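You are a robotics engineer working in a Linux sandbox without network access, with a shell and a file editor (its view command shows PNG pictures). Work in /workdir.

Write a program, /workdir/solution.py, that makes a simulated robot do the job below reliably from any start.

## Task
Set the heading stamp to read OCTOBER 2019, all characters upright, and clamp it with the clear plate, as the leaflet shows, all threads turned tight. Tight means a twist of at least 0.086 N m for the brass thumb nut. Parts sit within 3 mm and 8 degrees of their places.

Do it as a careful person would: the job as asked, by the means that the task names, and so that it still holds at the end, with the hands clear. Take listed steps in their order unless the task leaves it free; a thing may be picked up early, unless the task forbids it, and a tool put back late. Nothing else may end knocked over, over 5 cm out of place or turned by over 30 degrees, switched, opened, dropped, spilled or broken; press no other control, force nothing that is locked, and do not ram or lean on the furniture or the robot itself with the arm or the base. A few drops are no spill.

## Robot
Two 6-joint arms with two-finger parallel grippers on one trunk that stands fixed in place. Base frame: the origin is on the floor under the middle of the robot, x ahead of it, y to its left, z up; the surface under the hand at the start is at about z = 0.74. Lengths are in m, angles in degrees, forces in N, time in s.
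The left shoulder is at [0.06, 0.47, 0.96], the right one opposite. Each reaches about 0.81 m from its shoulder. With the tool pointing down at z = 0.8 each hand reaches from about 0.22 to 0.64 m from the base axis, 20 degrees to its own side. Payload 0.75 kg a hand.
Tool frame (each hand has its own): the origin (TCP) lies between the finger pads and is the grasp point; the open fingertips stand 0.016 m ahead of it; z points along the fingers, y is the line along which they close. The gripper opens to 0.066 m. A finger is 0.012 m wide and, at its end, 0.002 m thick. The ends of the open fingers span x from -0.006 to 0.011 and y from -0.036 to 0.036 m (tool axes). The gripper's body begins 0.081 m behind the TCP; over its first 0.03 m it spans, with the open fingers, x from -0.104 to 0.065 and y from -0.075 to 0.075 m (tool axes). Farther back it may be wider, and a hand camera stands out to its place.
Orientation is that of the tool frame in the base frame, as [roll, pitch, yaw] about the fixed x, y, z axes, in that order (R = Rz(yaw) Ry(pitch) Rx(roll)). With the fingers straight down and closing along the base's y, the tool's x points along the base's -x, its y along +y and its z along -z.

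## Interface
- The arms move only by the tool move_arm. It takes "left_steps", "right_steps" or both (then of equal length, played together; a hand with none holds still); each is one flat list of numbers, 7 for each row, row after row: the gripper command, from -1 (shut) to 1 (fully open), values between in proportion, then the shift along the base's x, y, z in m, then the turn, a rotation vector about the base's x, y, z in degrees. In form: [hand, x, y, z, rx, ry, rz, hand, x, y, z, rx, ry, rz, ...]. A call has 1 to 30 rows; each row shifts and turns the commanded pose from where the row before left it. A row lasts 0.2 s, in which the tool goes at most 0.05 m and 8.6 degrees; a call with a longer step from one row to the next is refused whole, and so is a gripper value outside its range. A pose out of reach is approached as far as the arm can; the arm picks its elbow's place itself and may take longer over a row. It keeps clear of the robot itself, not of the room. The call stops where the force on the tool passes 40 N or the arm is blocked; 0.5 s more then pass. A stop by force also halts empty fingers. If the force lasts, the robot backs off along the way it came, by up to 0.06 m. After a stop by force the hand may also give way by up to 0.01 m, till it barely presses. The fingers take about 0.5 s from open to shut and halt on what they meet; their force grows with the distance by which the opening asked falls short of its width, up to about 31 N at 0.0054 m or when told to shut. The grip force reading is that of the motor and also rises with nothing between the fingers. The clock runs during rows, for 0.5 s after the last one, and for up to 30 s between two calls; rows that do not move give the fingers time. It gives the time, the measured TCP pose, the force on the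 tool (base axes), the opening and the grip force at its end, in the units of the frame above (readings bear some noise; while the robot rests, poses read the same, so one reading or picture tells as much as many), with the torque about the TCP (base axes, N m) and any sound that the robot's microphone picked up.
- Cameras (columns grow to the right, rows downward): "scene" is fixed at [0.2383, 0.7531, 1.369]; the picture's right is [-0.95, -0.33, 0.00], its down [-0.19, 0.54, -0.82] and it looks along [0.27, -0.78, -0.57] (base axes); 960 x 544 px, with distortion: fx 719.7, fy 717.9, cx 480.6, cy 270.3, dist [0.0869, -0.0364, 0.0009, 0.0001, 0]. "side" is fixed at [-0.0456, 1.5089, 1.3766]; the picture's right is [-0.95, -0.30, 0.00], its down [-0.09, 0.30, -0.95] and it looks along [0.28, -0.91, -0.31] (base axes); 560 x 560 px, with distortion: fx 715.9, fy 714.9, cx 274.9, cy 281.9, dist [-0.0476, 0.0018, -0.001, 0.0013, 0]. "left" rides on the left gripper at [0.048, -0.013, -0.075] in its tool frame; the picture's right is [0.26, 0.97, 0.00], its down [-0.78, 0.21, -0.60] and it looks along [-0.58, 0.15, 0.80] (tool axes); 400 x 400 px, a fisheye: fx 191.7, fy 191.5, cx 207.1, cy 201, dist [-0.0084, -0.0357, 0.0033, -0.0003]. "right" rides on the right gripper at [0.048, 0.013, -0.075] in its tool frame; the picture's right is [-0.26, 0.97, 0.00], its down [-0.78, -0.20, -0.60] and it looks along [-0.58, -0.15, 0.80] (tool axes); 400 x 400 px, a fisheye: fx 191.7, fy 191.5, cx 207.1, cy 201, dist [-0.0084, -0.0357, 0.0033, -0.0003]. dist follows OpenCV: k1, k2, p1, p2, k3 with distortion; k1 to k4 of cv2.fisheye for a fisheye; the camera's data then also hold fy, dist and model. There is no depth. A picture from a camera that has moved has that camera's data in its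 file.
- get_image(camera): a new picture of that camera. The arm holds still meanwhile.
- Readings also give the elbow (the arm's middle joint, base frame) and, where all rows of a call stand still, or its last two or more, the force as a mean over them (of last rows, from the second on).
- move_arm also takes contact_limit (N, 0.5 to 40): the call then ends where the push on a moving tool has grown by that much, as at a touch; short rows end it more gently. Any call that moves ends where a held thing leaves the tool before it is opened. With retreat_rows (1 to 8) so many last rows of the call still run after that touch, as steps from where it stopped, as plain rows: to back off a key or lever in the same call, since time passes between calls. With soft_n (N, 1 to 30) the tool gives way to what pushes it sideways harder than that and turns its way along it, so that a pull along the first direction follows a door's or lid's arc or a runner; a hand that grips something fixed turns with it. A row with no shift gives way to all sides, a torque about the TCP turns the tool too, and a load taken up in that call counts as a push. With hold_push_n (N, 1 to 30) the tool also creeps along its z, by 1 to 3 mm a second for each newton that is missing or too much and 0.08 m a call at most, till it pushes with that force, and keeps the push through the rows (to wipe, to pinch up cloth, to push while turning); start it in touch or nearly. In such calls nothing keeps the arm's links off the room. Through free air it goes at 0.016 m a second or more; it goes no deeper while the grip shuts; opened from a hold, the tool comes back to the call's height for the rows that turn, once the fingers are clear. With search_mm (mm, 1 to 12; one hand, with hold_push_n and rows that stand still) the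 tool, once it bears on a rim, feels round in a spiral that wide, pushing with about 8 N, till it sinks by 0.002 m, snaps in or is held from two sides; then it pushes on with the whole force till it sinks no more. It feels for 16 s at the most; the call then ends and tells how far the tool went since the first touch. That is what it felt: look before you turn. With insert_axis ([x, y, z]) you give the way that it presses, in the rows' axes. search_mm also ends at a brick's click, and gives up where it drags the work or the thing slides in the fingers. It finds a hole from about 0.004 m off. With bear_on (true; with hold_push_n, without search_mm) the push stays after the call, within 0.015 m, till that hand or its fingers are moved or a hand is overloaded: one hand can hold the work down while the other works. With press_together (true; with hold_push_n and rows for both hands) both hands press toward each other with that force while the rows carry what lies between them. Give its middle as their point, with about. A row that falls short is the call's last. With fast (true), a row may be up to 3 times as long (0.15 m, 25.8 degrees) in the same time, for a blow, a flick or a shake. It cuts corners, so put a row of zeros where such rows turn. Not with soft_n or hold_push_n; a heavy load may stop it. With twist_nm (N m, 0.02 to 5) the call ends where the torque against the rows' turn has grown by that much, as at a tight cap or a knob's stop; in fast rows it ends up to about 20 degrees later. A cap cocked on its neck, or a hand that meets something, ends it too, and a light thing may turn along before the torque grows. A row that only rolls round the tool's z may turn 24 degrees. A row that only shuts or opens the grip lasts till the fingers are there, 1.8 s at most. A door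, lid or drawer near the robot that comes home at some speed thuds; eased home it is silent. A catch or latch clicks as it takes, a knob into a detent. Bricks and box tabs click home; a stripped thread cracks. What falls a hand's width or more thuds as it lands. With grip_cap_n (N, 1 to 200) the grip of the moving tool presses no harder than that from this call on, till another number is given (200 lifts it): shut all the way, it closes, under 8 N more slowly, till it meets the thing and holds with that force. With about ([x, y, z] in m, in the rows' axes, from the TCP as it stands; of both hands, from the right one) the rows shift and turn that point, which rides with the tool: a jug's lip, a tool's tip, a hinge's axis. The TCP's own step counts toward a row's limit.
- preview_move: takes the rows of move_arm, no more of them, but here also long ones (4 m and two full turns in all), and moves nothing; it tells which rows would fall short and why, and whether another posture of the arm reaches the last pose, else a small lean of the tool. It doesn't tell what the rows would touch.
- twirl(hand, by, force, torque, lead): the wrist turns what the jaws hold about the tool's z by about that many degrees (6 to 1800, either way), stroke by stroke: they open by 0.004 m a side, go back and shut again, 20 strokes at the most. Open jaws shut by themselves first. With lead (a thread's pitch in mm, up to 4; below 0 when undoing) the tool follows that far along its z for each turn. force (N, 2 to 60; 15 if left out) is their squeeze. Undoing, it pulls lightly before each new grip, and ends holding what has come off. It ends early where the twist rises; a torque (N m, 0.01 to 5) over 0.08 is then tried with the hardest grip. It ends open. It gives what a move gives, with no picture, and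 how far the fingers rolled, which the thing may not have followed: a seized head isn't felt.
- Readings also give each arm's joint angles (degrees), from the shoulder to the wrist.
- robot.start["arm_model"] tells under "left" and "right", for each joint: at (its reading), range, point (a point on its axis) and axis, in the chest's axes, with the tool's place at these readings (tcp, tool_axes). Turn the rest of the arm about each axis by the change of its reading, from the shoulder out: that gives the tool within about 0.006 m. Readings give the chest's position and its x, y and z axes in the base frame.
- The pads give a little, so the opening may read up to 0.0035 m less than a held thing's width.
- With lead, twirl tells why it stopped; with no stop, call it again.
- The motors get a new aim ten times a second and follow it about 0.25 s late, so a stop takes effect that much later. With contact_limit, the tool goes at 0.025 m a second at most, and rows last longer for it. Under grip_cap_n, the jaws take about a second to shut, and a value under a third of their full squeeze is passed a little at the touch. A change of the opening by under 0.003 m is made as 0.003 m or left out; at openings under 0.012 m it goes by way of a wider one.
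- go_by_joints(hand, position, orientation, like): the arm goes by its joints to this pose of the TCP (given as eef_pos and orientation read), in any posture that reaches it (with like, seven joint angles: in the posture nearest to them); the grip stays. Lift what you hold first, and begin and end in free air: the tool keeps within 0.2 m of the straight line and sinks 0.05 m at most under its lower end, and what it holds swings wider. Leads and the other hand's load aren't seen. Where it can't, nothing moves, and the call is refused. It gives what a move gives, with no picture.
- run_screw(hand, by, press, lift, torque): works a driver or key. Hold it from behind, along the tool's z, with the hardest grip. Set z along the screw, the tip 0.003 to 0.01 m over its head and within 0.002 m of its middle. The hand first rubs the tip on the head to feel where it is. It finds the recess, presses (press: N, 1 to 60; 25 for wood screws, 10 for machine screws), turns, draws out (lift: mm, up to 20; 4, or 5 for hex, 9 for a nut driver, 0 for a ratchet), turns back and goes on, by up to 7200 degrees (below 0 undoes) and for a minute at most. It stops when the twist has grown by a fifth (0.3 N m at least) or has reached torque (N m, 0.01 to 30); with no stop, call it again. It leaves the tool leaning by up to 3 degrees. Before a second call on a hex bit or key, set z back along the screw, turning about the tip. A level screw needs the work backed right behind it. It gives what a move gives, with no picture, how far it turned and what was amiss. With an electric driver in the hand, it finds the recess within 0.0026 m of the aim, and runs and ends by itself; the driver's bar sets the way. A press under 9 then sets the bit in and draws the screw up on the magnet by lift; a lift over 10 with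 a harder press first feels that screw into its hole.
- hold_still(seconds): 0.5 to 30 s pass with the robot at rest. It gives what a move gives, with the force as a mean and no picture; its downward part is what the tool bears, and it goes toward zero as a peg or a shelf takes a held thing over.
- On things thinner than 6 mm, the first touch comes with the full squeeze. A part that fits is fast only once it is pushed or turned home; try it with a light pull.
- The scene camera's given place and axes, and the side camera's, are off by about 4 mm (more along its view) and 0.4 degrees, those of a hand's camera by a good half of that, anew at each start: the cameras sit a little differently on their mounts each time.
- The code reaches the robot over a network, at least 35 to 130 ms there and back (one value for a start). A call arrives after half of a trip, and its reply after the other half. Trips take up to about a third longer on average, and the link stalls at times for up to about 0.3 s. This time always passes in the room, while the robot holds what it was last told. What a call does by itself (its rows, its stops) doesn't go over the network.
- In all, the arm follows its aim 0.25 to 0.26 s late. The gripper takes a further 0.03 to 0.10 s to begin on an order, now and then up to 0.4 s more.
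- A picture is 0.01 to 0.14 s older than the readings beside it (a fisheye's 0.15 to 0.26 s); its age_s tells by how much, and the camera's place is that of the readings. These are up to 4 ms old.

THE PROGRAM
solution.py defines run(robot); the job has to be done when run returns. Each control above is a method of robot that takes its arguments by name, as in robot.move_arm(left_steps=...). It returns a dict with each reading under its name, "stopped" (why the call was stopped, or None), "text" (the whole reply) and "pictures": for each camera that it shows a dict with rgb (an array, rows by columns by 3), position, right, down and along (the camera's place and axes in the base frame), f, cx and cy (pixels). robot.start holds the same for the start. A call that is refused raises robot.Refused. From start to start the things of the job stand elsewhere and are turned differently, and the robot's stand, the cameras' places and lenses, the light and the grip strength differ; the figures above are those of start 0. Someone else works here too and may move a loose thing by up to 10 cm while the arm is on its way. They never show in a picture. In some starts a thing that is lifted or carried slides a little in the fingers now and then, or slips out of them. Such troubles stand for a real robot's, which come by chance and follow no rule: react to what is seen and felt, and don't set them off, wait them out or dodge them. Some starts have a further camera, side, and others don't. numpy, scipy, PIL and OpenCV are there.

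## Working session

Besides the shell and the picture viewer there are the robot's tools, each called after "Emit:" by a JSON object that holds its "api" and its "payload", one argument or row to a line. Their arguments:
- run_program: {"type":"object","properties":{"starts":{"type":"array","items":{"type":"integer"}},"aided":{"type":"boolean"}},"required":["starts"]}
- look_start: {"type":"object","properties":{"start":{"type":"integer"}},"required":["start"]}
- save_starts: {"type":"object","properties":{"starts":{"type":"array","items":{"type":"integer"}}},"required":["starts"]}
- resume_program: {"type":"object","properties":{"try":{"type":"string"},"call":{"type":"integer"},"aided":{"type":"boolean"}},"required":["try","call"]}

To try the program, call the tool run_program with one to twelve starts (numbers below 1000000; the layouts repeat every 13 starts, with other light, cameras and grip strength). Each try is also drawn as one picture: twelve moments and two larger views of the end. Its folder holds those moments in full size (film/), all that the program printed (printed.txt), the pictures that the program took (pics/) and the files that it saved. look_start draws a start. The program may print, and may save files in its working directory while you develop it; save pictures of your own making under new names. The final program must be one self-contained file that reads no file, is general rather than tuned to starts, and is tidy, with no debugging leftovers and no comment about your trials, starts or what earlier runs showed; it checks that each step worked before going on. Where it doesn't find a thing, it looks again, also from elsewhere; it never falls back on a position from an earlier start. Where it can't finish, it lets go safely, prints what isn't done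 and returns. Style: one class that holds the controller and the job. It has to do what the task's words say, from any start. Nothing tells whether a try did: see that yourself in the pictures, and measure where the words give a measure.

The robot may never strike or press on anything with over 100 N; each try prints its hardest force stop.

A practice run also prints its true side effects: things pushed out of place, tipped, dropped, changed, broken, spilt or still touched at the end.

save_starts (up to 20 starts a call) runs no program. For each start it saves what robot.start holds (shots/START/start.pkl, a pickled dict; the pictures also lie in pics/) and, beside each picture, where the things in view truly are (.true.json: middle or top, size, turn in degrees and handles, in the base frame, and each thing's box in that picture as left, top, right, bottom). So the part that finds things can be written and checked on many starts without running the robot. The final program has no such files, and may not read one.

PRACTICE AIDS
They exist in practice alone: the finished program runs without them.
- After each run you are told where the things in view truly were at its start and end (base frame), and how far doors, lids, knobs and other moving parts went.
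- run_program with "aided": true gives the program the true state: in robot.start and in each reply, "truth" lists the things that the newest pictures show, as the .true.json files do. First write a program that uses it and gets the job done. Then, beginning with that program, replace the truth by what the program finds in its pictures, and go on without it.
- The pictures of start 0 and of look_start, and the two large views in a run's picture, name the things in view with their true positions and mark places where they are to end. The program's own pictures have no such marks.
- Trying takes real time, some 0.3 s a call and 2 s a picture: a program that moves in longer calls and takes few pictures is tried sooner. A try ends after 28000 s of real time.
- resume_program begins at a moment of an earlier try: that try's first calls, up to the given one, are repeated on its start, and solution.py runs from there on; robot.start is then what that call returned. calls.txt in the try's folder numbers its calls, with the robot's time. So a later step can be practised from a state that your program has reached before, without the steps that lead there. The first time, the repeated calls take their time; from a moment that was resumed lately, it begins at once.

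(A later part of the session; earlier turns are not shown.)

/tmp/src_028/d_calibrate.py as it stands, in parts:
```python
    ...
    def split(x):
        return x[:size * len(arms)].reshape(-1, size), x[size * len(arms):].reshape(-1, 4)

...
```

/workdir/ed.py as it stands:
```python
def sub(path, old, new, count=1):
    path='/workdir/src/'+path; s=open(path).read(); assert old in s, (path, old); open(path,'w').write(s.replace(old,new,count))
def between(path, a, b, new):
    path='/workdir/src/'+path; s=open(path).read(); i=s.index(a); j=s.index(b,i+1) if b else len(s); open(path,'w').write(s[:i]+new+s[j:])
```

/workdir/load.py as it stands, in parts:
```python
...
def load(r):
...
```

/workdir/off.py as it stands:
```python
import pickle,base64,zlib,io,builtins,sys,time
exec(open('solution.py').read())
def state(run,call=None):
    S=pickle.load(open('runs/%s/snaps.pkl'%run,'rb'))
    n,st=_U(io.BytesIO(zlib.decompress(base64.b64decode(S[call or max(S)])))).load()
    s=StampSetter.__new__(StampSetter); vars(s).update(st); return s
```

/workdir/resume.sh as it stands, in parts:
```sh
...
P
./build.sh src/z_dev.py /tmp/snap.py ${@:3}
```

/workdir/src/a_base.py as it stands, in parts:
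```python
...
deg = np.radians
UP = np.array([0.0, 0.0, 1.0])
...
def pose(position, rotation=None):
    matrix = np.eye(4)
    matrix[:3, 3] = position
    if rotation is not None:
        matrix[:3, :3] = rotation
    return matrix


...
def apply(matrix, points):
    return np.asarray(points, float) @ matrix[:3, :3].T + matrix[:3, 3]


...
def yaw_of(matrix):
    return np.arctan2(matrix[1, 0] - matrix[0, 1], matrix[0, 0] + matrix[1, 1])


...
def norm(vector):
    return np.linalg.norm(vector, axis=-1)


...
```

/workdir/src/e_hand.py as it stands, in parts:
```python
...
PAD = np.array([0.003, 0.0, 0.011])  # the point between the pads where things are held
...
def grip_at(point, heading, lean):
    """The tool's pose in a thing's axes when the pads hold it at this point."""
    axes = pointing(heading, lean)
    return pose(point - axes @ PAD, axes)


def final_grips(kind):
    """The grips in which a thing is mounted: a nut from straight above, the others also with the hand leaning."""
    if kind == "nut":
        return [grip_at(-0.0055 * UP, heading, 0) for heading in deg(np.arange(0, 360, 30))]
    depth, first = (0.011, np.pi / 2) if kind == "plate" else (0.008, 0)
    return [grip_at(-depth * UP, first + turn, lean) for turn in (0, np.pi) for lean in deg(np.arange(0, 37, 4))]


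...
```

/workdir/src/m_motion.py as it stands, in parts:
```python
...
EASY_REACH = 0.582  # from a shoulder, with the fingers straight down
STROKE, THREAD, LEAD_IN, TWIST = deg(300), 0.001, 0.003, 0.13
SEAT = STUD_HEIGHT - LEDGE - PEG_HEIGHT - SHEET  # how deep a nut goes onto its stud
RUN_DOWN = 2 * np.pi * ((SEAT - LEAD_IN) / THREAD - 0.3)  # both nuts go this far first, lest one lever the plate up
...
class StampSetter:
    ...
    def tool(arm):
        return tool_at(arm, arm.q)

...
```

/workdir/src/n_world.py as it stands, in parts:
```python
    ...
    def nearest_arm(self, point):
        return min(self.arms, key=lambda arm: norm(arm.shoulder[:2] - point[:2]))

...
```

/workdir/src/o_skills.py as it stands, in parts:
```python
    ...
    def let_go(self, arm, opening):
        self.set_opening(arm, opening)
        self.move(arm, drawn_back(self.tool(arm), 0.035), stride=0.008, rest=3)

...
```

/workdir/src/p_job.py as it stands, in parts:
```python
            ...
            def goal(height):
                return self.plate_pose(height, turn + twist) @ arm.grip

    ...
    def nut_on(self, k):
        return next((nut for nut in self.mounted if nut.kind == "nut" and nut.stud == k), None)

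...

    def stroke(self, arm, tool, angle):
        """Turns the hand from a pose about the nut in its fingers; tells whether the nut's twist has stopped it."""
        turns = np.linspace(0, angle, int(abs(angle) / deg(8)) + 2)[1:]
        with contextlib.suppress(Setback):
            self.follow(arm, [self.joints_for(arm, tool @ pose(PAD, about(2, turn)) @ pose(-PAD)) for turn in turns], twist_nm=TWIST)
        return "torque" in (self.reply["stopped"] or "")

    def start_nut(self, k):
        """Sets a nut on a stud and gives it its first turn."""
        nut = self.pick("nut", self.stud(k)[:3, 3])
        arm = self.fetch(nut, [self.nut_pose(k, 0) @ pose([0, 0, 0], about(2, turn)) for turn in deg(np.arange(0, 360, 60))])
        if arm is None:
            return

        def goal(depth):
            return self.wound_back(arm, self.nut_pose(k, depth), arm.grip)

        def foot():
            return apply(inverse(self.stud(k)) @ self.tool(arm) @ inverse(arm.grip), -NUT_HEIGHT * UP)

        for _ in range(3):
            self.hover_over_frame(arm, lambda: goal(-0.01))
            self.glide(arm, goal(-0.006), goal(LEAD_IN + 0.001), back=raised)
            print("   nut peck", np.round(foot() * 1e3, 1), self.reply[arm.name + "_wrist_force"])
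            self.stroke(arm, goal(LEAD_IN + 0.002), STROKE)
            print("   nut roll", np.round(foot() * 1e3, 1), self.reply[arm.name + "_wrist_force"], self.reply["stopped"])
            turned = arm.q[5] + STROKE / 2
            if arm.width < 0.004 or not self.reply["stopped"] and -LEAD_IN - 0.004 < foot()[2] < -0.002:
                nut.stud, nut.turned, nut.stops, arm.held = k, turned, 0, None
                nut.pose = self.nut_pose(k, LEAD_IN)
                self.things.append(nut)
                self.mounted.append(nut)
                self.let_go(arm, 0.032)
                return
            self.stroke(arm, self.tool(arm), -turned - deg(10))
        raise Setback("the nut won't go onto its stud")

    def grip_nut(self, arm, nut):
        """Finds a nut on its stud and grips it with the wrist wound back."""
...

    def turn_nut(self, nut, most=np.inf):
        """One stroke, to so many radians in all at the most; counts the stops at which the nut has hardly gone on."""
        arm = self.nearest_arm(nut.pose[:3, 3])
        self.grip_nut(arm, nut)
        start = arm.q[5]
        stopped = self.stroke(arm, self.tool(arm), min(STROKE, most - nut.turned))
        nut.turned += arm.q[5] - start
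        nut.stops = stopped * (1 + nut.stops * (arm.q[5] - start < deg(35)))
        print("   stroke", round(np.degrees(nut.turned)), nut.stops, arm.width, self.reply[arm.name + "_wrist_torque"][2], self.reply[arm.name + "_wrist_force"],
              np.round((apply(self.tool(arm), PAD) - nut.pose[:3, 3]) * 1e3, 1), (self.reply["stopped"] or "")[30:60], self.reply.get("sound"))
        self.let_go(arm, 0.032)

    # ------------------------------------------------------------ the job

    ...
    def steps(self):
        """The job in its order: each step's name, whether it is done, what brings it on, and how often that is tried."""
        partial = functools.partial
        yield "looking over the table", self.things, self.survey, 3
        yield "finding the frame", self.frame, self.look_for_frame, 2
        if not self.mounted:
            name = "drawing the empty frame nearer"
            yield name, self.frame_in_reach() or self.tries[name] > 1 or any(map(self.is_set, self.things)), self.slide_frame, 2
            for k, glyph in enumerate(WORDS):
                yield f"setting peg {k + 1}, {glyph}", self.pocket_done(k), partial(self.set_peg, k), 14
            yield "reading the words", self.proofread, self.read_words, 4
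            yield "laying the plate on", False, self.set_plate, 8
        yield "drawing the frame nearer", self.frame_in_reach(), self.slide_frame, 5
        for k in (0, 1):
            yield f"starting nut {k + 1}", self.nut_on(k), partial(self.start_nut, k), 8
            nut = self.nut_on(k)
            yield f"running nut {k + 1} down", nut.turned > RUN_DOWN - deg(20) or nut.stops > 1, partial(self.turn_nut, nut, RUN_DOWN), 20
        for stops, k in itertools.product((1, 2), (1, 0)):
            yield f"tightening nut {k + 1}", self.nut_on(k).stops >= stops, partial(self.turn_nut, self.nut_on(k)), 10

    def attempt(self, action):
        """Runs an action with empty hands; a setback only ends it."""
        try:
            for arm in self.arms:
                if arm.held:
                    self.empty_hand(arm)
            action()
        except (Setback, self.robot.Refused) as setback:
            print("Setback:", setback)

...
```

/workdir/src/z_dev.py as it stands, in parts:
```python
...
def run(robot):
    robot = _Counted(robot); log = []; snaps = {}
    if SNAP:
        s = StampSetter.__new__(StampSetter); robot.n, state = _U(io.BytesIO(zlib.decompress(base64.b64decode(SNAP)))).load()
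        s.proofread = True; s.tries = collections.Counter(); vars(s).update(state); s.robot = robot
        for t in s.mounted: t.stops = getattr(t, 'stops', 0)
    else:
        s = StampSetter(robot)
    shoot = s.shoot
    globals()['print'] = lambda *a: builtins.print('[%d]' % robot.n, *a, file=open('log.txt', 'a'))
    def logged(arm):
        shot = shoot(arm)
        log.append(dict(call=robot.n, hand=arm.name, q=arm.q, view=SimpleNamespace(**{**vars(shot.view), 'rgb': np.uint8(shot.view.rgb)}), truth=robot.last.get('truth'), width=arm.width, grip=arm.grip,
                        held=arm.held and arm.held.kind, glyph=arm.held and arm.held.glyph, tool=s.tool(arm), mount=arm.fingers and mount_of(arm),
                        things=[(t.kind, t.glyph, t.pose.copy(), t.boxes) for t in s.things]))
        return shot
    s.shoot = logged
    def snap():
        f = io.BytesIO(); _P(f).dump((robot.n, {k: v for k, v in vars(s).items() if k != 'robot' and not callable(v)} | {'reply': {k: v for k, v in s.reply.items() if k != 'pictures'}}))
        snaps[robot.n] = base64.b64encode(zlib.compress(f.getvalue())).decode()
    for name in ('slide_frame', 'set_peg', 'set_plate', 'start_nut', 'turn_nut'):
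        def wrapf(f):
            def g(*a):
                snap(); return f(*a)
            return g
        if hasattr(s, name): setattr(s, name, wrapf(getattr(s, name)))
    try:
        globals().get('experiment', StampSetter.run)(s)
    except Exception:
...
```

```bash
cd /workdir && python3 - <<'P'
from ed import *
sub('m_motion.py','STROKE, THREAD, LEAD_IN, TWIST = deg(300), 0.001, 0.003, 0.13\n','''STROKE, SHORT_STROKE, THREAD, LEAD_IN = deg(300), deg(45), 0.001, 0.003
SEATED, TIGHT = 0.06, 0.095  # twists at which a stroke ends
''')
sub('e_hand.py','grip_at(-0.0055 * UP, heading, 0)','grip_at(-0.005 * UP, heading, 0)')
sub('p_job.py','def stroke(self, arm, tool, angle):','def stroke(self, arm, tool, angle, twist):')
sub('p_job.py','twist_nm=TWIST','twist_nm=twist')
sub('p_job.py','self.stroke(arm, goal(LEAD_IN + 0.002), STROKE)','self.stroke(arm, goal(LEAD_IN), STROKE, TIGHT)')
sub('p_job.py','''not self.reply["stopped"] and -LEAD_IN - 0.004 < foot()[2] < -0.002:
                nut.stud, nut.turned, nut.stops, arm.held = k, turned, 0, None''','''not self.reply["stopped"] and foot()[2] < -0.002 and norm(foot()[:2]) < 0.006:
                nut.stud, nut.turned, nut.seated, nut.stops, arm.held = k, turned, False, 0, None''')
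sub('p_job.py','self.stroke(arm, self.tool(arm), -turned - deg(10))','self.stroke(arm, self.tool(arm), -turned - deg(10), TIGHT)')
between('p_job.py','    def turn_nut(','    # ------------------------------------------------------------ the job','''    def turn_nut(self, nut, angle, twist):
        """One stroke on a nut on its stud; tells whether it has ended at that twist."""
        arm = self.nearest_arm(nut.pose[:3, 3])
        self.grip_nut(arm, nut)
        start = arm.q[5]
        stopped = self.stroke(arm, self.tool(arm), angle, twist)
        nut.turned += arm.q[5] - start
        print("   stroke", nut.stud, twist, round(np.degrees(nut.turned)), round(np.degrees(arm.q[5] - start)), stopped, arm.width,
              np.round((apply(self.tool(arm), PAD) - nut.pose[:3, 3]) * 1e3, 1), [t["yaw"] for t in self.reply.get("truth", []) if "nut" in t["name"]], self.reply.get("sound") or "")
        self.let_go(arm, 0.032)
        return stopped

    def run_down(self, nut, most=np.inf):
        nut.seated = self.turn_nut(nut, min(STROKE, most - nut.turned), SEATED) and nut.turned > RUN_DOWN - 3 * np.pi

    def tighten(self, nut):
        """Strokes are short here: fingers that slip on a tight nut roll off it and drag the frame."""
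        nut.stops += self.turn_nut(nut, SHORT_STROKE, TIGHT)

''')
between('p_job.py','            yield f"running nut','    def attempt','''            yield f"running nut {k + 1} down", nut.seated or nut.turned > RUN_DOWN - deg(20), partial(self.run_down, nut, RUN_DOWN), 18
        nuts = [self.nut_on(k) for k in (1, 0)]
        for nut in nuts:
            yield f"seating nut {nut.stud + 1}", nut.seated, partial(self.run_down, nut), 7
        for stops, nut in itertools.product((1, 2), nuts):
            name = f"tightening nut {nut.stud + 1}"
            yield name, nut.stops >= stops or self.tries[name] >= 5 * stops, partial(self.tighten, nut), 10
        yield "feeling the full twist on both nuts", all(nut.stops for nut in nuts), None, 0

''')
sub('z_dev.py',"t.stops = getattr(t, 'stops', 0)","t.stops = getattr(t, 'stops', 0); t.seated = getattr(t, 'seated', False)")
sub('z_dev.py',"'start_nut', 'turn_nut'","'start_nut', 'run_down', 'tighten'")
P
./build.sh src/z_dev.py
cat > t23.py <<'P'
import pickle,glob,json,os
import numpy as np
for s in range(13):
    T={}
    for f in glob.glob('shots/%d/pics/*.true.json'%s):
        d=json.load(open(f)); d=d if isinstance(d,list) else d.get('things',d)
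        for t in d: T[(t['name'],tuple(t.get('centre',t.get('middle'))))]=t
    print(s,len(T),' '.join('%s(%.2f,%.2f,%d%s)'%(t['name'].replace('letter ','').replace('figure ','').replace(' peg','').split()[-1][:5],*t['centre'][:2],t['yaw'],'L' if t['tilt']>30 else '') for t in T.values()))
print([t for t in T.values() if 'peg' not in t['name']])
P
python3 t23.py
```

```text
1941 solution.py
0 16 frame(0.32,-0.17,-116) o(0.55,0.02,-18) c(0.44,0.04,69) t(0.54,0.30,-125) o(0.42,0.16,-120) b(0.38,0.11,-128) e(0.67,0.23,143) r(0.68,0.32,-52) two(0.52,-0.03,-91) zero(0.45,-0.06,158) one(0.37,-0.34,42) nine(0.61,-0.23,119) plate(0.61,-0.06,92) nut(0.50,-0.17,-3) nut(0.69,-0.22,139) m(0.53,0.10,-90)
1 16 frame(0.52,-0.14,6) o(0.38,-0.18,18) c(0.42,-0.00,-104) t(0.49,-0.07,-84) o(0.62,0.04,-2) b(0.36,-0.11,-149) e(0.65,-0.12,41) r(0.63,0.09,-130) two(0.60,-0.39,-31) zero(0.32,-0.39,148) one(0.54,-0.34,-141) nine(0.29,-0.34,19L) plate(0.31,0.11,97) nut(0.54,-0.27,-47) nut(0.56,-0.45,-44) three(0.39,-0.34,166)
2 16 frame(0.48,-0.02,-90) o(0.63,0.21,-91) c(0.38,0.04,179) t(0.37,-0.03,-174) o(0.35,-0.09,-102) b(0.64,0.18,167) e(0.35,0.09,36) r(0.56,0.09,-68) two(0.30,-0.05,-175) zero(0.61,-0.24,-33) one(0.56,-0.37,-176) nine(0.55,-0.26,141) plate(0.61,-0.05,-69) nut(0.36,-0.27,-121) nut(0.56,-0.18,94) m(0.48,0.15,-90)
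3 16 frame(0.37,-0.10,172) o(0.36,0.15,-128) c(0.57,0.34,-6) t(0.32,0.06,154) o(0.48,0.07,63) b(0.66,0.25,-125) e(0.51,0.33,9) r(0.43,0.05,59) two(0.32,-0.19,-169) zero(0.51,-0.35,-129) one(0.57,-0.36,104) nine(0.59,-0.24,122) plate(0.58,-0.02,75) nut(0.59,-0.18,21) nut(0.68,-0.33,14) m(0.48,0.15,-90)
4 16 frame(0.41,-0.11,51) o(0.40,0.04,121) c(0.54,-0.05,-67) t(0.55,0.27,157) o(0.43,0.20,-175) b(0.65,0.03,149) e(0.62,0.07,-4) r(0.56,-0.09,-156) two(0.40,-0.39,78L) zero(0.60,-0.38,-56) one(0.39,-0.32,-133) nine(0.47,-0.28,69) plate(0.62,-0.15,-95) nut(0.54,-0.20,32) nut(0.34,-0.28,-73) m(0.48,0.05,-90)
5 16 frame(0.48,-0.12,-90) o(0.43,0.09,-137) c(0.69,0.19,-159) t(0.36,-0.31,146) o(0.65,-0.18,-86) b(0.59,-0.11,-72) e(0.43,0.23,-11) r(0.57,-0.04,-80) two(0.61,-0.46,42) zero(0.67,-0.25,-117) one(0.41,-0.44,-44) nine(0.39,-0.41,-176) plate(0.36,-0.13,-71) nut(0.55,-0.15,150) nut(0.62,-0.31,146) m(0.48,0.05,-90)
6 16 frame(0.42,-0.08,-17) o(0.68,0.15,31) c(0.41,0.04,-149) t(0.40,0.00,-166) o(0.37,0.23,-147) b(0.50,0.28,-162) e(0.58,0.28,-125) r(0.61,0.31,165) two(0.64,-0.36,-82) zero(0.56,-0.30,151) one(0.49,-0.19,-127) nine(0.40,-0.23,-51) plate(0.57,-0.05,-95) nut(0.48,-0.42,20) nut(0.29,-0.38,125) m(0.48,0.10,-90)
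7 16 frame(0.51,-0.11,-92) o(0.67,-0.07,75) c(0.40,-0.13,-133) t(0.68,-0.17,61) o(0.36,0.28,-86) b(0.42,-0.08,54) e(0.39,0.10,-93) r(0.40,0.00,-174) two(0.33,-0.15,-60) zero(0.41,-0.22,66) one(0.57,-0.36,-46) nine(0.55,-0.49,-97) plate(0.59,-0.12,-90) nut(0.63,-0.30,-10) nut(0.62,-0.45,-70) m(0.48,0.05,-90)
8 16 frame(0.43,-0.10,-8) o(0.47,0.25,-129) c(0.33,0.13,6) t(0.51,0.21,150) o(0.60,0.13,35) b(0.43,0.07,-120) e(0.34,-0.01,-155) r(0.65,-0.04,-11) two(0.62,-0.28,86) zero(0.39,-0.34,-146) one(0.64,-0.41,-151) nine(0.49,-0.18,-77) plate(0.59,-0.15,-90) nut(0.46,-0.46,-81) nut(0.56,-0.36,171) eight(0.50,-0.29,-90)
9 16 frame(0.41,-0.09,11) o(0.39,0.04,89) c(0.34,0.16,40) t(0.33,0.04,178) o(0.41,-0.01,-82) b(0.63,0.28,-157) e(0.65,0.18,91) r(0.70,0.20,-1) two(0.67,-0.28,-74) zero(0.32,-0.25,82) one(0.48,0.02,-13) nine(0.35,-0.19,-131) plate(0.57,-0.06,-86) nut(0.63,-0.08,174) nut(0.60,-0.30,-164) three(0.50,-0.28,180)
10 16 frame(0.49,-0.02,-88) o(0.64,-0.05,-2) c(0.33,-0.03,-148) t(0.46,0.36,-74) o(0.41,-0.11,-164) b(0.31,0.12,72) e(0.61,0.25,43) r(0.52,0.34,102) two(0.62,-0.23,58) zero(0.35,-0.12,146) one(0.56,-0.14,-89) nine(0.58,-0.21,-40) plate(0.64,0.09,-90) nut(0.60,-0.34,-67) nut(0.42,-0.02,107) m(0.48,0.15,-90)
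11 16 frame(0.41,-0.11,-39) o(0.35,0.06,94) c(0.56,-0.05,23) t(0.60,0.06,-9) o(0.40,0.02,-86) b(0.47,0.21,-92) e(0.37,0.10,-103) r(0.62,0.01,-33) two(0.61,-0.46,-106) zero(0.35,-0.23,-11) one(0.54,-0.14,-2) nine(0.30,-0.41,150) plate(0.65,-0.17,-91) nut(0.57,-0.11,22) nut(0.58,-0.33,31) eight(0.50,-0.29,-90)
12 16 frame(0.37,-0.05,-117) o(0.51,0.07,89L) c(0.64,0.02,-132) t(0.64,-0.18,-108) o(0.47,0.05,44) b(0.31,0.14,-86) e(0.47,0.35,-89) r(0.27,0.11,-67) two(0.51,-0.13,-180) zero(0.39,-0.34,43) one(0.39,-0.21,105) nine(0.30,-0.19,-95) plate(0.58,-0.01,-88) nut(0.56,-0.28,-110) nut(0.32,-0.27,-146) m(0.51,0.15,-84)
[{'name': 'stamp frame', 'centre': [0.367, -0.054, 0.765], 'size': [0.196, 0.066, 0.05], 'yaw': -117.0, 'tilt': 0, 'foot_top_z': [0.74, 0.79], 'box': [23, 26, 159, 158]}, {'name': 'clear clamp plate', 'centre': [0.58, -0.014, 0.753], 'size': [0.19, 0.056, 0.026], 'yaw': -88.0, 'tilt': 0, 'foot_top_z': [0.74, 0.766], 'box': [131, 194, 150, 218]}, {'name': 'brass thumb nut', 'centre': [0.56, -0.275, 0.747], 'size': [0.019, 0.018, 0.014], 'yaw': -110.0, 'tilt': 0, 'foot_top_z': [0.74, 0.754], 'box': [25, 168, 32, 177]}, {'name': 'brass thumb nut', 'centre': [0.316, -0.268, 0.747], 'size': [0.019, 0.018, 0.014], 'yaw': -146.0, 'tilt': 0, 'foot_top_z': [0.74, 0.754]}]
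```

```bash
cd /workdir && python3 - <<'P'
from off import *
import glob
for r in sorted(glob.glob('runs/028*')):
    S=pickle.load(open(r+'/snaps.pkl','rb')); s=state(r[5:],min(S))
    print(r,[(t.kind,t.pose[:2,3].round(3).tolist(),round(np.degrees(yaw_of(t.pose))),t.boxes[0][1].round(3).tolist()) for t in s.things if t.kind in('rack','leaflet')],[(t.glyph,t.pose[:2,3].round(2).tolist()) for t in s.things if t.glyph and t.pose[2,3]>.777],s.arms[0].shoulder,s.arms[1].shoulder)
P
python3 - <<'P'
import pickle,glob,numpy as np
A=[]
for f in glob.glob('/workdir/shots/*/start.pkl'):
    d=pickle.load(open(f,'rb')); A.append(np.r_[d['chest position'],d['arm_model']['left']['point'][1]])
A=np.array(A); print(A.min(0),A.max(0))
P
```

```text
runs/028_start0 [('rack', [0.56, 0.151], 90, [0.088, 0.065, 0.018]), ('rack', [0.521, -0.288], 90, [0.068, 0.044, 0.018]), ('leaflet', [0.759, -0.088], -3, [0.2, 0.24, 0.31])] [('N', [0.61, 0.1]), ('V', [0.57, 0.17]), ('M', [0.53, 0.1]), ('8', [0.55, -0.24]), ('3', [0.55, -0.33])] [0.06 0.47 0.96] [ 0.06 -0.47  0.96]
runs/028_start1 [('rack', [0.52, 0.091], 90, [0.088, 0.064, 0.018]), ('rack', [0.382, -0.29], 77, [0.067, 0.045, 0.018]), ('leaflet', [0.709, -0.07], 3, [0.2, 0.24, 0.31])] [('N', [0.57, 0.05]), ('M', [0.48, 0.05]), ('V', [0.52, 0.12]), ('3', [0.4, -0.34]), ('8', [0.42, -0.26])] [0.06 0.47 0.96] [ 0.06 -0.47  0.96]
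runs/028_start3 [('rack', [0.514, 0.211], 90, [0.076, 0.064, 0.018]), ('rack', [0.479, -0.233], 90, [0.064, 0.045, 0.018]), ('leaflet', [0.677, -0.017], 3, [0.2, 0.24, 0.31])] [('N', [0.56, 0.16]), ('V', [0.52, 0.22]), ('M', [0.48, 0.16]), ('8', [0.5, -0.19]), ('3', [0.5, -0.27])] [0.06 0.47 0.96] [ 0.06 -0.47  0.96]
runs/028_start4 [('rack', [0.517, 0.093], 90, [0.09, 0.064, 0.018]), ('rack', [0.481, -0.376], 90, [0.062, 0.043, 0.018]), ('leaflet', [0.709, -0.127], 0, [0.2, 0.24, 0.31])] [('N', [0.56, 0.06]), ('M', [0.48, 0.06]), ('V', [0.52, 0.12]), ('3', [0.5, -0.42]), ('8', [0.51, -0.33])] [0.06 0.47 0.96] [ 0.06 -0.47  0.96]
runs/028_start5 [('rack', [0.521, 0.09], 90, [0.09, 0.066, 0.018]), ('rack', [0.482, -0.337], 90, [0.068, 0.044, 0.018]), ('leaflet', [0.712, -0.224], -3, [0.2, 0.24, 0.31])] [('N', [0.57, 0.05]), ('M', [0.48, 0.05]), ('V', [0.53, 0.11]), ('8', [0.51, -0.3]), ('3', [0.51, -0.38])] [0.06 0.47 0.96] [ 0.06 -0.47  0.96]
runs/028_start7 [('rack', [0.526, 0.096], 120, [0.099, 0.049, 0.018]), ('rack', [0.475, -0.335], 90, [0.067, 0.043, 0.018]), ('leaflet', [0.716, -0.104], -3, [0.2, 0.24, 0.31])] [('N', [0.56, 0.05]), ('V', [0.52, 0.12]), ('8', [0.5, -0.29]), ('3', [0.5, -0.38])] [0.06 0.47 0.96] [ 0.06 -0.47  0.96]
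[-2.000e-04 -3.000e-04  9.598e-01  6.000e-02  4.700e-01  0.000e+00] [2.000e-04 3.000e-04 9.602e-01 6.000e-02 4.700e-01 0.000e+00]
```

```bash
cd /workdir && wc -l src/*.py && ls runs | tail -10 && cat build.sh lg.sh resume.sh
```

```text
   184 src/a_base.py
   231 src/b_sight.py
   288 src/c_find.py
    72 src/d_calibrate.py
    43 src/dev_collect.py
    71 src/e_hand.py
   217 src/m_motion.py
   276 src/n_world.py
   288 src/o_skills.py
   267 src/p_job.py
    28 src/x_glide.py
    13 src/x_lift.py
    28 src/x_map.py
    17 src/x_nut.py
    42 src/x_plate.py
    16 src/x_roll.py
    28 src/x_torque.py
    47 src/z_dev.py
  2156 total
028_start0
028_start1
028_start3
028_start4
028_start5
028_start7
029_start3
030_start3
031_start3
032_start3
#!/bin/bash
cd /workdir; cat src/[a-e]_*.py src/[m-p]_*.py $@ > solution.py; python3 -m pyflakes solution.py 2>/dev/null; python3 -c "import ast;ast.parse(open('solution.py').read())"; wc -l solution.py
#!/bin/bash
# lg.sh run pattern
for d in runs/$1*; do echo "== $d"; grep -E "$2" $d/log.txt | sed 's/  */ /g; s/\[ /[/g; s/ \]/]/g' | cut -c1-${3:-110} | uniq | head -${4:-40}; done
#!/bin/bash
# resume.sh run_dir call [extra files]
cd /workdir; python3 - "$1" "$2" <<'P'
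import pickle,sys
S=pickle.load(open('runs/'+sys.argv[1]+'/snaps.pkl','rb')); print(sorted(S))
open('/tmp/snap.py','w').write('\nSNAP = %r\n'%S[int(sys.argv[2])])
P
./build.sh src/z_dev.py /tmp/snap.py ${@:3}
```

```bash
cd /workdir && cat src/a_base.py src/b_sight.py
```

```text
"""Sets the heading stamp to OCTOBER 2019 and clamps it with the clear plate."""
import collections
import contextlib
import functools
import itertools
from types import SimpleNamespace

import cv2
import numpy as np
from scipy import ndimage, optimize
from scipy.spatial.transform import Rotation

deg = np.radians
UP = np.array([0.0, 0.0, 1.0])
HANDS = ("left", "right")

# The arms (m, rad).
UPPER_ARM = np.array([0.05955, 0.0, 0.3])
FOREARM, WRIST_TO_TCP = 0.3, 0.1997
FLANGE = np.array([[0.0, 0, 1], [0, 1, 0], [-1, 0, 0]])
JOINT_LOW = deg([-100, -100, -85, -100, 12, -170])
JOINT_HIGH = deg([100, 68, 85, 100, 120, 170])
WRIST_REACH = 0.592  # farther out, the elbow's friction reads as a large force
SLIDING_LEAD = deg([0.03, 0.68, 0.42, 0.12, 0.15, 0.10])  # how far a joint trails its aim
STICKING_LEAD = deg([0.45, 1.25, 0.95, 0.60, 0.70, 0.55])
FULL_OPENING = 0.066
TIP_X, TIP_Z = 0.0037, 0.016  # the middle of a finger's end in the tool's axes
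TABLE = 0.74


# ---------------------------------------------------------------- geometry

def spin(vector):
    return Rotation.from_rotvec(vector).as_matrix()


def spin_of(matrix):
    return Rotation.from_matrix(matrix).as_rotvec()


def about(axis, angle):
    """Rotation about the x (0), y (1) or z (2) axis."""
    i, j = (axis + 1) % 3, (axis + 2) % 3
    matrix = np.eye(3)
    matrix[i, i] = matrix[j, j] = np.cos(angle)
    matrix[j, i] = np.sin(angle)
    matrix[i, j] = -matrix[j, i]
    return matrix


def pose(position, rotation=None):
    matrix = np.eye(4)
    matrix[:3, 3] = position
    if rotation is not None:
        matrix[:3, :3] = rotation
    return matrix


def nudge(six):
    """The pose of a shift and a rotation vector."""
    return pose(six[:3], spin(six[3:]))


def standing(xy, yaw=0.0, z=TABLE):
    return pose([xy[0], xy[1], z], about(2, yaw))


def inverse(matrix):
    return pose(-matrix[:3, :3].T @ matrix[:3, 3], matrix[:3, :3].T)


def apply(matrix, points):
    return np.asarray(points, float) @ matrix[:3, :3].T + matrix[:3, 3]


def shifted(matrix, shift):
    return pose(matrix[:3, 3] + shift, matrix[:3, :3])


def yaw_of(matrix):
    return np.arctan2(matrix[1, 0] - matrix[0, 1], matrix[0, 0] + matrix[1, 1])


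def wrap(angle, period=2 * np.pi):
    return (angle + period / 2) % period - period / 2


def bearing(vector):
    return np.arctan2(vector[1], vector[0])


def norm(vector):
    return np.linalg.norm(vector, axis=-1)


def unit(vector):
    return vector / (norm(vector)[..., None] + 1e-12)


def pointing(heading, lean=0.0):
    """Fingers down, leaning toward the heading; the hand camera is on the side away from it."""
    return about(2, heading) @ about(1, -lean) @ np.diag([-1.0, 1, -1])


def forward(shoulder, q):
    """The tool's pose at these joint angles."""
    upper = about(2, q[0]) @ about(1, q[1])
    fore = upper @ about(1, q[2])
    hand = fore @ about(0, q[3]) @ about(1, q[4]) @ about(0, q[5])
    tcp = shoulder + upper @ UPPER_ARM + fore[:, 0] * FOREARM + hand[:, 0] * WRIST_TO_TCP
    return pose(tcp, hand @ FLANGE)


def backward(shoulder, tool):
    """The joint angles for a tool pose (elbow up), and the wrist's distance from the shoulder."""
    wrist = tool[:3, 3] - tool[:3, 2] * WRIST_TO_TCP - shoulder
    out, distance, upper = np.hypot(*wrist[:2]), norm(wrist), norm(UPPER_ARM)
    cosine = (upper ** 2 + distance ** 2 - FOREARM ** 2) / (2 * upper * distance)
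    rise = np.arctan2(wrist[2], out) + np.arccos(np.clip(cosine, -1, 1))
    fall = np.arctan2(upper * np.sin(rise) - wrist[2], out - upper * np.cos(rise))
    q0, q1 = bearing(wrist), np.arctan2(UPPER_ARM[2], UPPER_ARM[0]) - rise
    m = (about(2, q0) @ about(1, fall)).T @ tool[:3, :3] @ FLANGE.T
    q = [q0, q1, fall - q1, np.arctan2(m[1, 0], -m[2, 0]), np.arccos(np.clip(m[0, 0], -1, 1)),
         np.arctan2(m[0, 1], m[0, 2])]
    return np.array(q), distance


# ---------------------------------------------------------------- cameras

def make_view(picture):
    axes = np.array([picture["right"], picture["down"], picture["along"]], float).T
    return SimpleNamespace(
        rgb=np.asarray(picture["rgb"], np.float32)[..., :3],
        pose=pose(picture["position"], Rotation.from_matrix(axes).as_matrix()),
        focal=np.array([picture["f"], picture.get("fy", picture["f"])]),
        centre=np.array([picture["cx"], picture["cy"]]),
        dist=np.r_[picture.get("dist", []), np.zeros(5)][:5],
        fisheye=picture.get("model") == "fisheye",
        clear=np.ones(np.shape(picture["rgb"])[:2], np.uint8))


def project(view, points):
    """The pixels at which points, given in the camera's axes, show."""
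    x, y, z = np.moveaxis(np.asarray(points), -1, 0)
    k = view.dist
    if view.fisheye:
        radius = np.hypot(x, y) + 1e-12
        angle = np.minimum(np.arctan2(radius, z), 1.5)
        a2 = angle * angle
        scale = angle * (1 + a2 * (k[0] + a2 * (k[1] + a2 * (k[2] + a2 * k[3])))) / radius
        x, y = x * scale, y * scale
    else:
        x, y = x / np.maximum(z, 1e-3), y / np.maximum(z, 1e-3)
        r2 = np.minimum(x * x + y * y, 1.6)
        scale = 1 + r2 * (k[0] + r2 * (k[1] + r2 * k[4]))
        x, y = (x * scale + 2 * k[2] * x * y + k[3] * (r2 + 2 * x * x),
                y * scale + 2 * k[3] * x * y + k[2] * (r2 + 2 * y * y))
    return np.stack([x, y], -1) * view.focal + view.centre


def rays(view, pixels):
    """Unit directions through pixels, in the camera's axes."""
    flat = ((np.asarray(pixels, float) - view.centre) / view.focal).reshape(-1, 1, 2)
    if view.fisheye:
        flat = cv2.fisheye.undistortPoints(flat, np.eye(3), view.dist[:4])
    else:
        flat = cv2.undistortPoints(flat, np.eye(3), view.dist)
    directions = unit(np.c_[flat.reshape(-1, 2), np.ones(len(flat))])
    return directions.reshape(np.shape(pixels)[:-1] + (3,))


def on_level(camera, directions, z):
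    """Where rays from a camera meet the level z."""
    directions = directions @ camera[:3, :3].T
    return camera[:3, 3] + directions * ((z - camera[2, 3]) / np.minimum(directions[..., 2], -1e-3))[..., None]


def sample(image, pixels, mode=cv2.INTER_LINEAR):
    """Image values at a list or a grid of pixels."""
    grid = np.asarray(pixels, np.float32)
    if grid.ndim == 2:
        return cv2.remap(image, grid[None], None, mode)[0]
    return cv2.remap(image, grid, None, mode)



# ---------------------------------------------------------------- colours

def flat_grid(half_x, half_y, step):
    """Points of a plane, laid out as a picture with x to the right and y up."""
    xs, ys = (np.arange(-round(half / step), round(half / step) + 1) * step for half in (half_x, half_y))
    x, y = np.meshgrid(xs, -ys)
    return np.stack([x, y, 0 * x], -1)


def tints(rgb):
    """Redness and blueness against green, which light and shade leave much alone."""
    logs = np.log(np.maximum(rgb, 0) + 6)
    return np.stack([logs[..., 0] - logs[..., 1], logs[..., 2] - logs[..., 1]], -1)


def is_teal(rgb):
    return (rgb[..., 1] - rgb[..., 0]) / (rgb[..., 1] + rgb[..., 0] + 12) > 0.08


def blur(image, sigma):
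    return cv2.GaussianBlur(np.asarray(image, np.float32), (0, 0), sigma)


def peaks(score, least, apart):
    """Rows and columns of local maxima, the best first."""
    top = (score == ndimage.maximum_filter(score, apart)) & (score > least)
    return sorted(zip(*np.nonzero(top)), key=lambda cell: -score[cell])


# ---------------------------------------------------------------- labels

def oval(x, y, wide, high, start=0, end=360):
    return [(x + wide * np.cos(a), y + high * np.sin(a)) for a in deg(np.linspace(start, end, 17))]


GLYPHS = {  # middle lines of the strokes, in mm
    "O": [oval(0, 0.3, 3.4, 4.1)],
    "C": [oval(0.2, 0.3, 3.2, 4.1, 35, 325)],
    "T": [[(-3.2, 4.3), (3.2, 4.3)], [(0, 4.2), (0, -3.8)]],
    "B": [oval(0.4, 2.4, 2, 1.9, 90, -90) + [(-2.4, 0.5)],
          oval(0.9, -1.7, 1.9, 2, 90, -90) + [(-2.5, -3.7), (-2.5, 4.3), (0.5, 4.3)]],
    "E": [[(2.8, 4.3), (-2.3, 4.3), (-2.3, -3.6), (3, -3.6)], [(-2.2, 0.4), (2.4, 0.4)]],
    "R": [[(-2.4, -3.8), (-2.4, 4.3)] + oval(0.7, 2.1, 2.1, 2.2, 90, -90) + [(-2.4, 0)], [(0.7, 0), (2.7, -3.9)]],
    "N": [[(-2.6, -3.8), (-2.3, 4.6), (2.5, -4), (2.7, 4.5)]],
    "V": [[(-3, 4.4), (0, -4.1), (3, 4.4)]],
    "M": [[(-3, -3.8), (-2.5, 4.8), (0, -3.5), (2.5, 4.8), (3, -3.8)]],
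    "2": [oval(0, 2.3, 2.2, 2, 170, -45) + [(-1.7, -2.3), (-2.4, -3.7), (2.4, -3.7)]],
    "0": [oval(0, 0.4, 2, 4.2)],
    "1": [[(-1.3, 3.2), (0.3, 4.5), (0.2, -3.7)], [(-1.5, -3.7), (1.9, -3.7)]],
    "9": [oval(0, 2, 2.2, 2.4), oval(-0.2, 0.1, 2.5, 3.8, 30, -135), [(-3.5, -6.2), (3.5, -6.2)]],
    "8": [oval(0, 2.5, 2.1, 2), oval(0, -1.6, 2.3, 2.2)],
    "3": [oval(-0.2, 2.5, 2.1, 1.9, 165, -95), oval(-0.1, -1.6, 2.3, 2.1, 90, -165)],
}
LABEL_GRID = flat_grid(0.009, 0.009, 0.0005)
LABEL_RIM = np.abs(LABEL_GRID).max(-1)


@functools.lru_cache(None)
def label_picture(glyph, softness):
    """Paper and ink of a label on LABEL_GRID, blurred by so many tenths of a mm."""
    fine = flat_grid(0.012, 0.012, 0.0001)
    ink = np.zeros(fine.shape[:2], np.uint8)
    for stroke in GLYPHS[glyph]:
        underline = stroke[0][1] < -5
        cv2.polylines(ink, [np.int32(np.array(stroke) * [80, -80] + 960)], False, 1, 6 if underline else 12, shift=3)
    paper = np.abs(fine).max(-1) < 0.00745
    return tuple(blur(layer, softness)[30:211:5, 30:211:5] for layer in (paper, ink))


def likeness(a, b):
    return float(unit(a - a.mean()) @ unit(b - b.mean()))


def softness_at(view, point):
    return int(np.clip(0.9e4 * norm(point) / view.focal[0], 4, 16))


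def fit_label(view, glyph, label):
    """Refines a label's pose in the camera's axes; a change of size counts as one of distance."""
    paper, ink = label_picture(glyph, softness_at(view, label[:3, 3]))
    basis = np.stack([np.ones(paper.size), paper.ravel(), ink.ravel()], 1)
    inner, label = LABEL_RIM.ravel() < 0.0066, label.copy()
    x, y = LABEL_GRID[..., 0].ravel(), LABEL_GRID[..., 1].ravel()
    for _ in range(8):
        rgb = sample(view.rgb, project(view, apply(label, LABEL_GRID)), cv2.INTER_CUBIC).reshape(-1, 3)
        seen = np.where(inner, 1.0, 0.6)
        gains = np.linalg.lstsq(basis * seen[:, None], rgb[:, 2] * seen, rcond=None)[0]
        model = basis @ gains
        down, right = (slope.ravel() / 0.0005 for slope in np.gradient(model.reshape(paper.shape)))
        slopes = np.stack([right, -down, -down * x - right * y, right * x - down * y], 1)
        step = np.linalg.lstsq(np.c_[slopes, basis] * seen[:, None], (model - rgb[:, 2]) * seen, rcond=None)[0]
        step = np.clip(step[:4], -np.array([0.001, 0.001, 0.1, 0.05]), [0.001, 0.001, 0.1, 0.05])
        label = label @ pose([step[0], step[1], 0], about(2, step[2]))
        label[:3, 3] /= 1 + step[3]
        if norm(step[:2]) < 2e-5 and norm(step[2:]) < 0.003:
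            break
    return SimpleNamespace(glyph=glyph, pose=label, whole=likeness(rgb[:, 2], model),
                           score=likeness(rgb[inner].sum(1), -ink.ravel()[inner]))


def read_label(view, guess, glyphs=tuple(GLYPHS)):
    """Readings of the label near a pose in the camera's axes, the likeliest first."""
    softness = softness_at(view, guess[:3, 3])
    paper, ink = label_picture("O", softness)
    plain = paper - blur(ink, 5)
    grid, found = flat_grid(0.014, 0.014, 0.0005), []
    for angle in deg(np.arange(0, 90, 7.5)):
        turned = guess @ pose([0, 0, 0], about(2, angle))
        blue = sample(view.rgb, project(view, apply(turned, grid)))[..., 2]
        _, best, _, (column, row) = cv2.minMaxLoc(cv2.matchTemplate(blue, plain, cv2.TM_CCOEFF_NORMED))
        found.append((best, turned @ pose(grid[row + 18, column + 18])))
    square = max(found, key=lambda item: item[0])[1]
    grid, found = flat_grid(0.008, 0.008, 0.0005), []
    for quarter in range(4):
        turned = square @ pose([0, 0, 0], about(2, quarter * np.pi / 2))
        grey = -sample(view.rgb, project(view, apply(turned, grid))).sum(-1)
        for glyph in glyphs:
            match = cv2.matchTemplate(grey, label_picture(glyph, softness)[1][6:-6, 6:-6], cv2.TM_CCOEFF_NORMED)
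            _, best, _, (column, row) = cv2.minMaxLoc(match)
            found.append((best, glyph, turned @ pose(grid[row + 12, column + 12])))
    found.sort(key=lambda item: -item[0])
    readings = [fit_label(view, glyph, start) for best, glyph, start in found[:7] if best > max(0.5, found[0][0] - 0.2)]
    return sorted(readings, key=lambda reading: -reading.score)


# ---------------------------------------------------------------- outlines

def rectangle(x, y, half_x, half_y, z, margin, step=0.003):
    """Points along the sides of a rectangle, each with its outward direction."""
    marks = []
    for axis, (along, across) in enumerate(((half_x, half_y), (half_y, half_x))):
        for t, side in itertools.product(np.linspace(margin - along, along - margin, int(2 * along / step)), (-1, 1)):
            point, out = np.roll([t, side * across], axis), np.roll([0, side], axis)
            marks.append([x + point[0], y + point[1], z, *out, 0, -out[1], out[0], 0])
    return np.array(marks, float)


def find_edges(view, place, marks, reach, strength):
    """Looks across each mark (point, outward, along) for the edge that strength(inside, outside) rates best."""
    points = apply(place, marks[:, :3])
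    at = project(view, points)
    out, along = (project(view, points + 1e-4 * marks[:, k:k + 3] @ place[:3, :3].T) - at for k in (3, 6))
    along = unit(along)
    across = along[:, ::-1] * [1, -1]
    across *= np.where((across * out).sum(1) < 0, -1, 1)[:, None]
    offsets = np.arange(-reach - 2, reach + 2.01, 0.25)
    line = at[:, None] + across[:, None] * offsets[:, None]
    profile = sum(sample(view.rgb, line + k * along[:, None], cv2.INTER_CUBIC) for k in (-1, 0, 1)) / 3
    rating = strength(profile[:, 2:-14], profile[:, 14:-2], profile[:, 10:-6] - profile[:, 6:-10])
    rows, best = np.arange(len(at)), np.clip(rating.argmax(1), 1, rating.shape[1] - 2)
    before, top, after = (rating[rows, best + k] for k in (-1, 0, 1))
    good = (top >= np.maximum(before, after)) & (np.minimum(before, after) > 0) & (top > 1)
    good &= sample(view.clear, line[:, ::8], cv2.INTER_NEAREST).all(1)
    offset = offsets[best + 8] + np.clip(0.125 * (before - after) / (before - 2 * top + after - 1e-6), -0.2, 0.2)
    return at + across * offset[:, None], across, good


def fit_outline(view, place, marks, strength, spread, reaches=(4, 2.5, 1.5)):
    """Refines a thing's pose in the camera's axes on its edges.

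    spread tells how far each of its three shifts and three turns may be off at first.
    """
    six, spread = np.zeros(6), np.asarray(spread, float)
    for reach in reaches:
        edges, across, good = find_edges(view, place @ nudge(six), marks, reach, strength)

        def misses(change):
            return ((project(view, apply(place @ nudge(change), marks[:, :3])) - edges) * across).sum(1)

        for scale in (reach / 2, reach / 4, reach / 5, reach / 5):
            miss = misses(six)
            slopes = np.stack([(misses(six + 1e-5 * axis) - miss) / 1e-5 for axis in np.eye(6)], 1)
            weights = good / (1 + (miss / scale) ** 2)
            firmness = slopes.T @ (slopes * weights[:, None]) + np.diag(spread ** -2)
            six = six - np.linalg.solve(firmness, slopes.T @ (weights * miss) + six / spread ** 2)
    hits = good & (np.abs(misses(six)) < np.maximum(0.7, 0.0005 * view.focal[0] / norm(apply(place, marks[:, :3]))))
    shown = sample(view.clear, edges, cv2.INTER_NEAREST) > 0
    return SimpleNamespace(pose=place @ nudge(six), hits=int(hits.sum()), score=hits.sum() / (shown.sum() + 3),
                           firmness=firmness, points=marks[hits, :3], edges=edges[hits], across=across[hits])


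FRAME_HEIGHT, PITCH, ROW = 0.018, 0.02044, 0.0179
POCKETS = np.array([((k - 3) * PITCH, ROW, 0) for k in range(7)] + [((k - 1.5) * PITCH, -ROW, 0) for k in range(4)])
FRAME_RIM = rectangle(0, 0, 0.098, 0.0329, FRAME_HEIGHT, 0.009, 0.004)
MOUTHS = [rectangle(x, y, 0.0088, 0.0088, FRAME_HEIGHT, 0.003, 0.004) * [1, 1, 1, -1, -1, 1, 1, 1, 1] for x, y, _ in POCKETS]
FRAME_MARKS = np.vstack([FRAME_RIM] + MOUTHS + [FRAME_RIM[FRAME_RIM[:, 3] != 0]] * 2)  # the ends count threefold
LOOK_ALIKES = ([pose([k * PITCH, 0, 0]) for k in (-2, -1, 1, 2)]
               + [pose([k * PITCH, 0, 0], about(2, np.pi)) for k in (-1.5, -0.5, 0, 0.5, 1.5)])


def teal_edge(inside, outside, change):
    return norm(change) / 8 * is_teal(inside) * ((change[..., 1] < 0) | (change[..., 0] > change[..., 1] + 5))


def finger_marks():
    """The outlines of the open fingers' ends as the hand camera sees them, in the tool's axes."""
    marks = []
    for side in (-1, 1):
        front, back = (np.array([TIP_X + x, side * FULL_OPENING / 2, TIP_Z]) for x in (0.0051, -0.0051))
        for start, along, out, steps in (
                (front, (0.21, 0.41 * side, -1), (1, side / 2, 0), np.arange(3, 35, 2)),
                (back, (-0.33, 0.08 * side, -1), (0, -side, 0), np.arange(4, 45, 3)),
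                (front, (-1, 0, 0), (0, -side, 1), np.arange(2, 9))):
            marks += [np.r_[start + np.array(along) * step / 1000, out, along] for step in steps]
    return np.array(marks)


def dark_edge(inside, outside, change):
    return change.sum(-1) / 30 * (inside.max(-1) < 0.7 * outside.max(-1))


def hide(view, corners, margin=2):
    """Marks what a convex body, given by corners in the camera's axes, covers of the view."""
    shares = np.linspace(0, 1, 7)[:, None, None, None]
    points = corners[:, None] * shares + corners[None] * (1 - shares)
    hull = np.int32(np.round(cv2.convexHull(np.float32(project(view, points.reshape(-1, 3))))))
    cv2.fillConvexPoly(view.clear, hull, 0)
    cv2.polylines(view.clear, [hull], True, 0, 2 * margin - 1)


def hide_hand(view, mount, width):
    """Marks the fingers, the gripper's body and the fisheye's dark corners."""
    rows, columns = np.indices(view.clear.shape)
    view.clear &= np.hypot(columns - view.centre[0], rows - view.centre[1]) < 1.0 * view.focal[0] + 5
    view.clear &= rows < view.centre[1] + 0.7 * view.focal[1]
    for side in (-1, 1):
        corners = np.array([[0.0094, 0, 0.016], [-0.001, 0, 0.016], [0.019, 0.018, -0.028], [-0.025, 0.004, -0.055],
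                            [0.02, 0.04, -0.05], [-0.03, 0.04, -0.06]]) * [1, side, 1] + [0, side * width / 2, 0]
        hide(view, apply(inverse(mount), corners))
```

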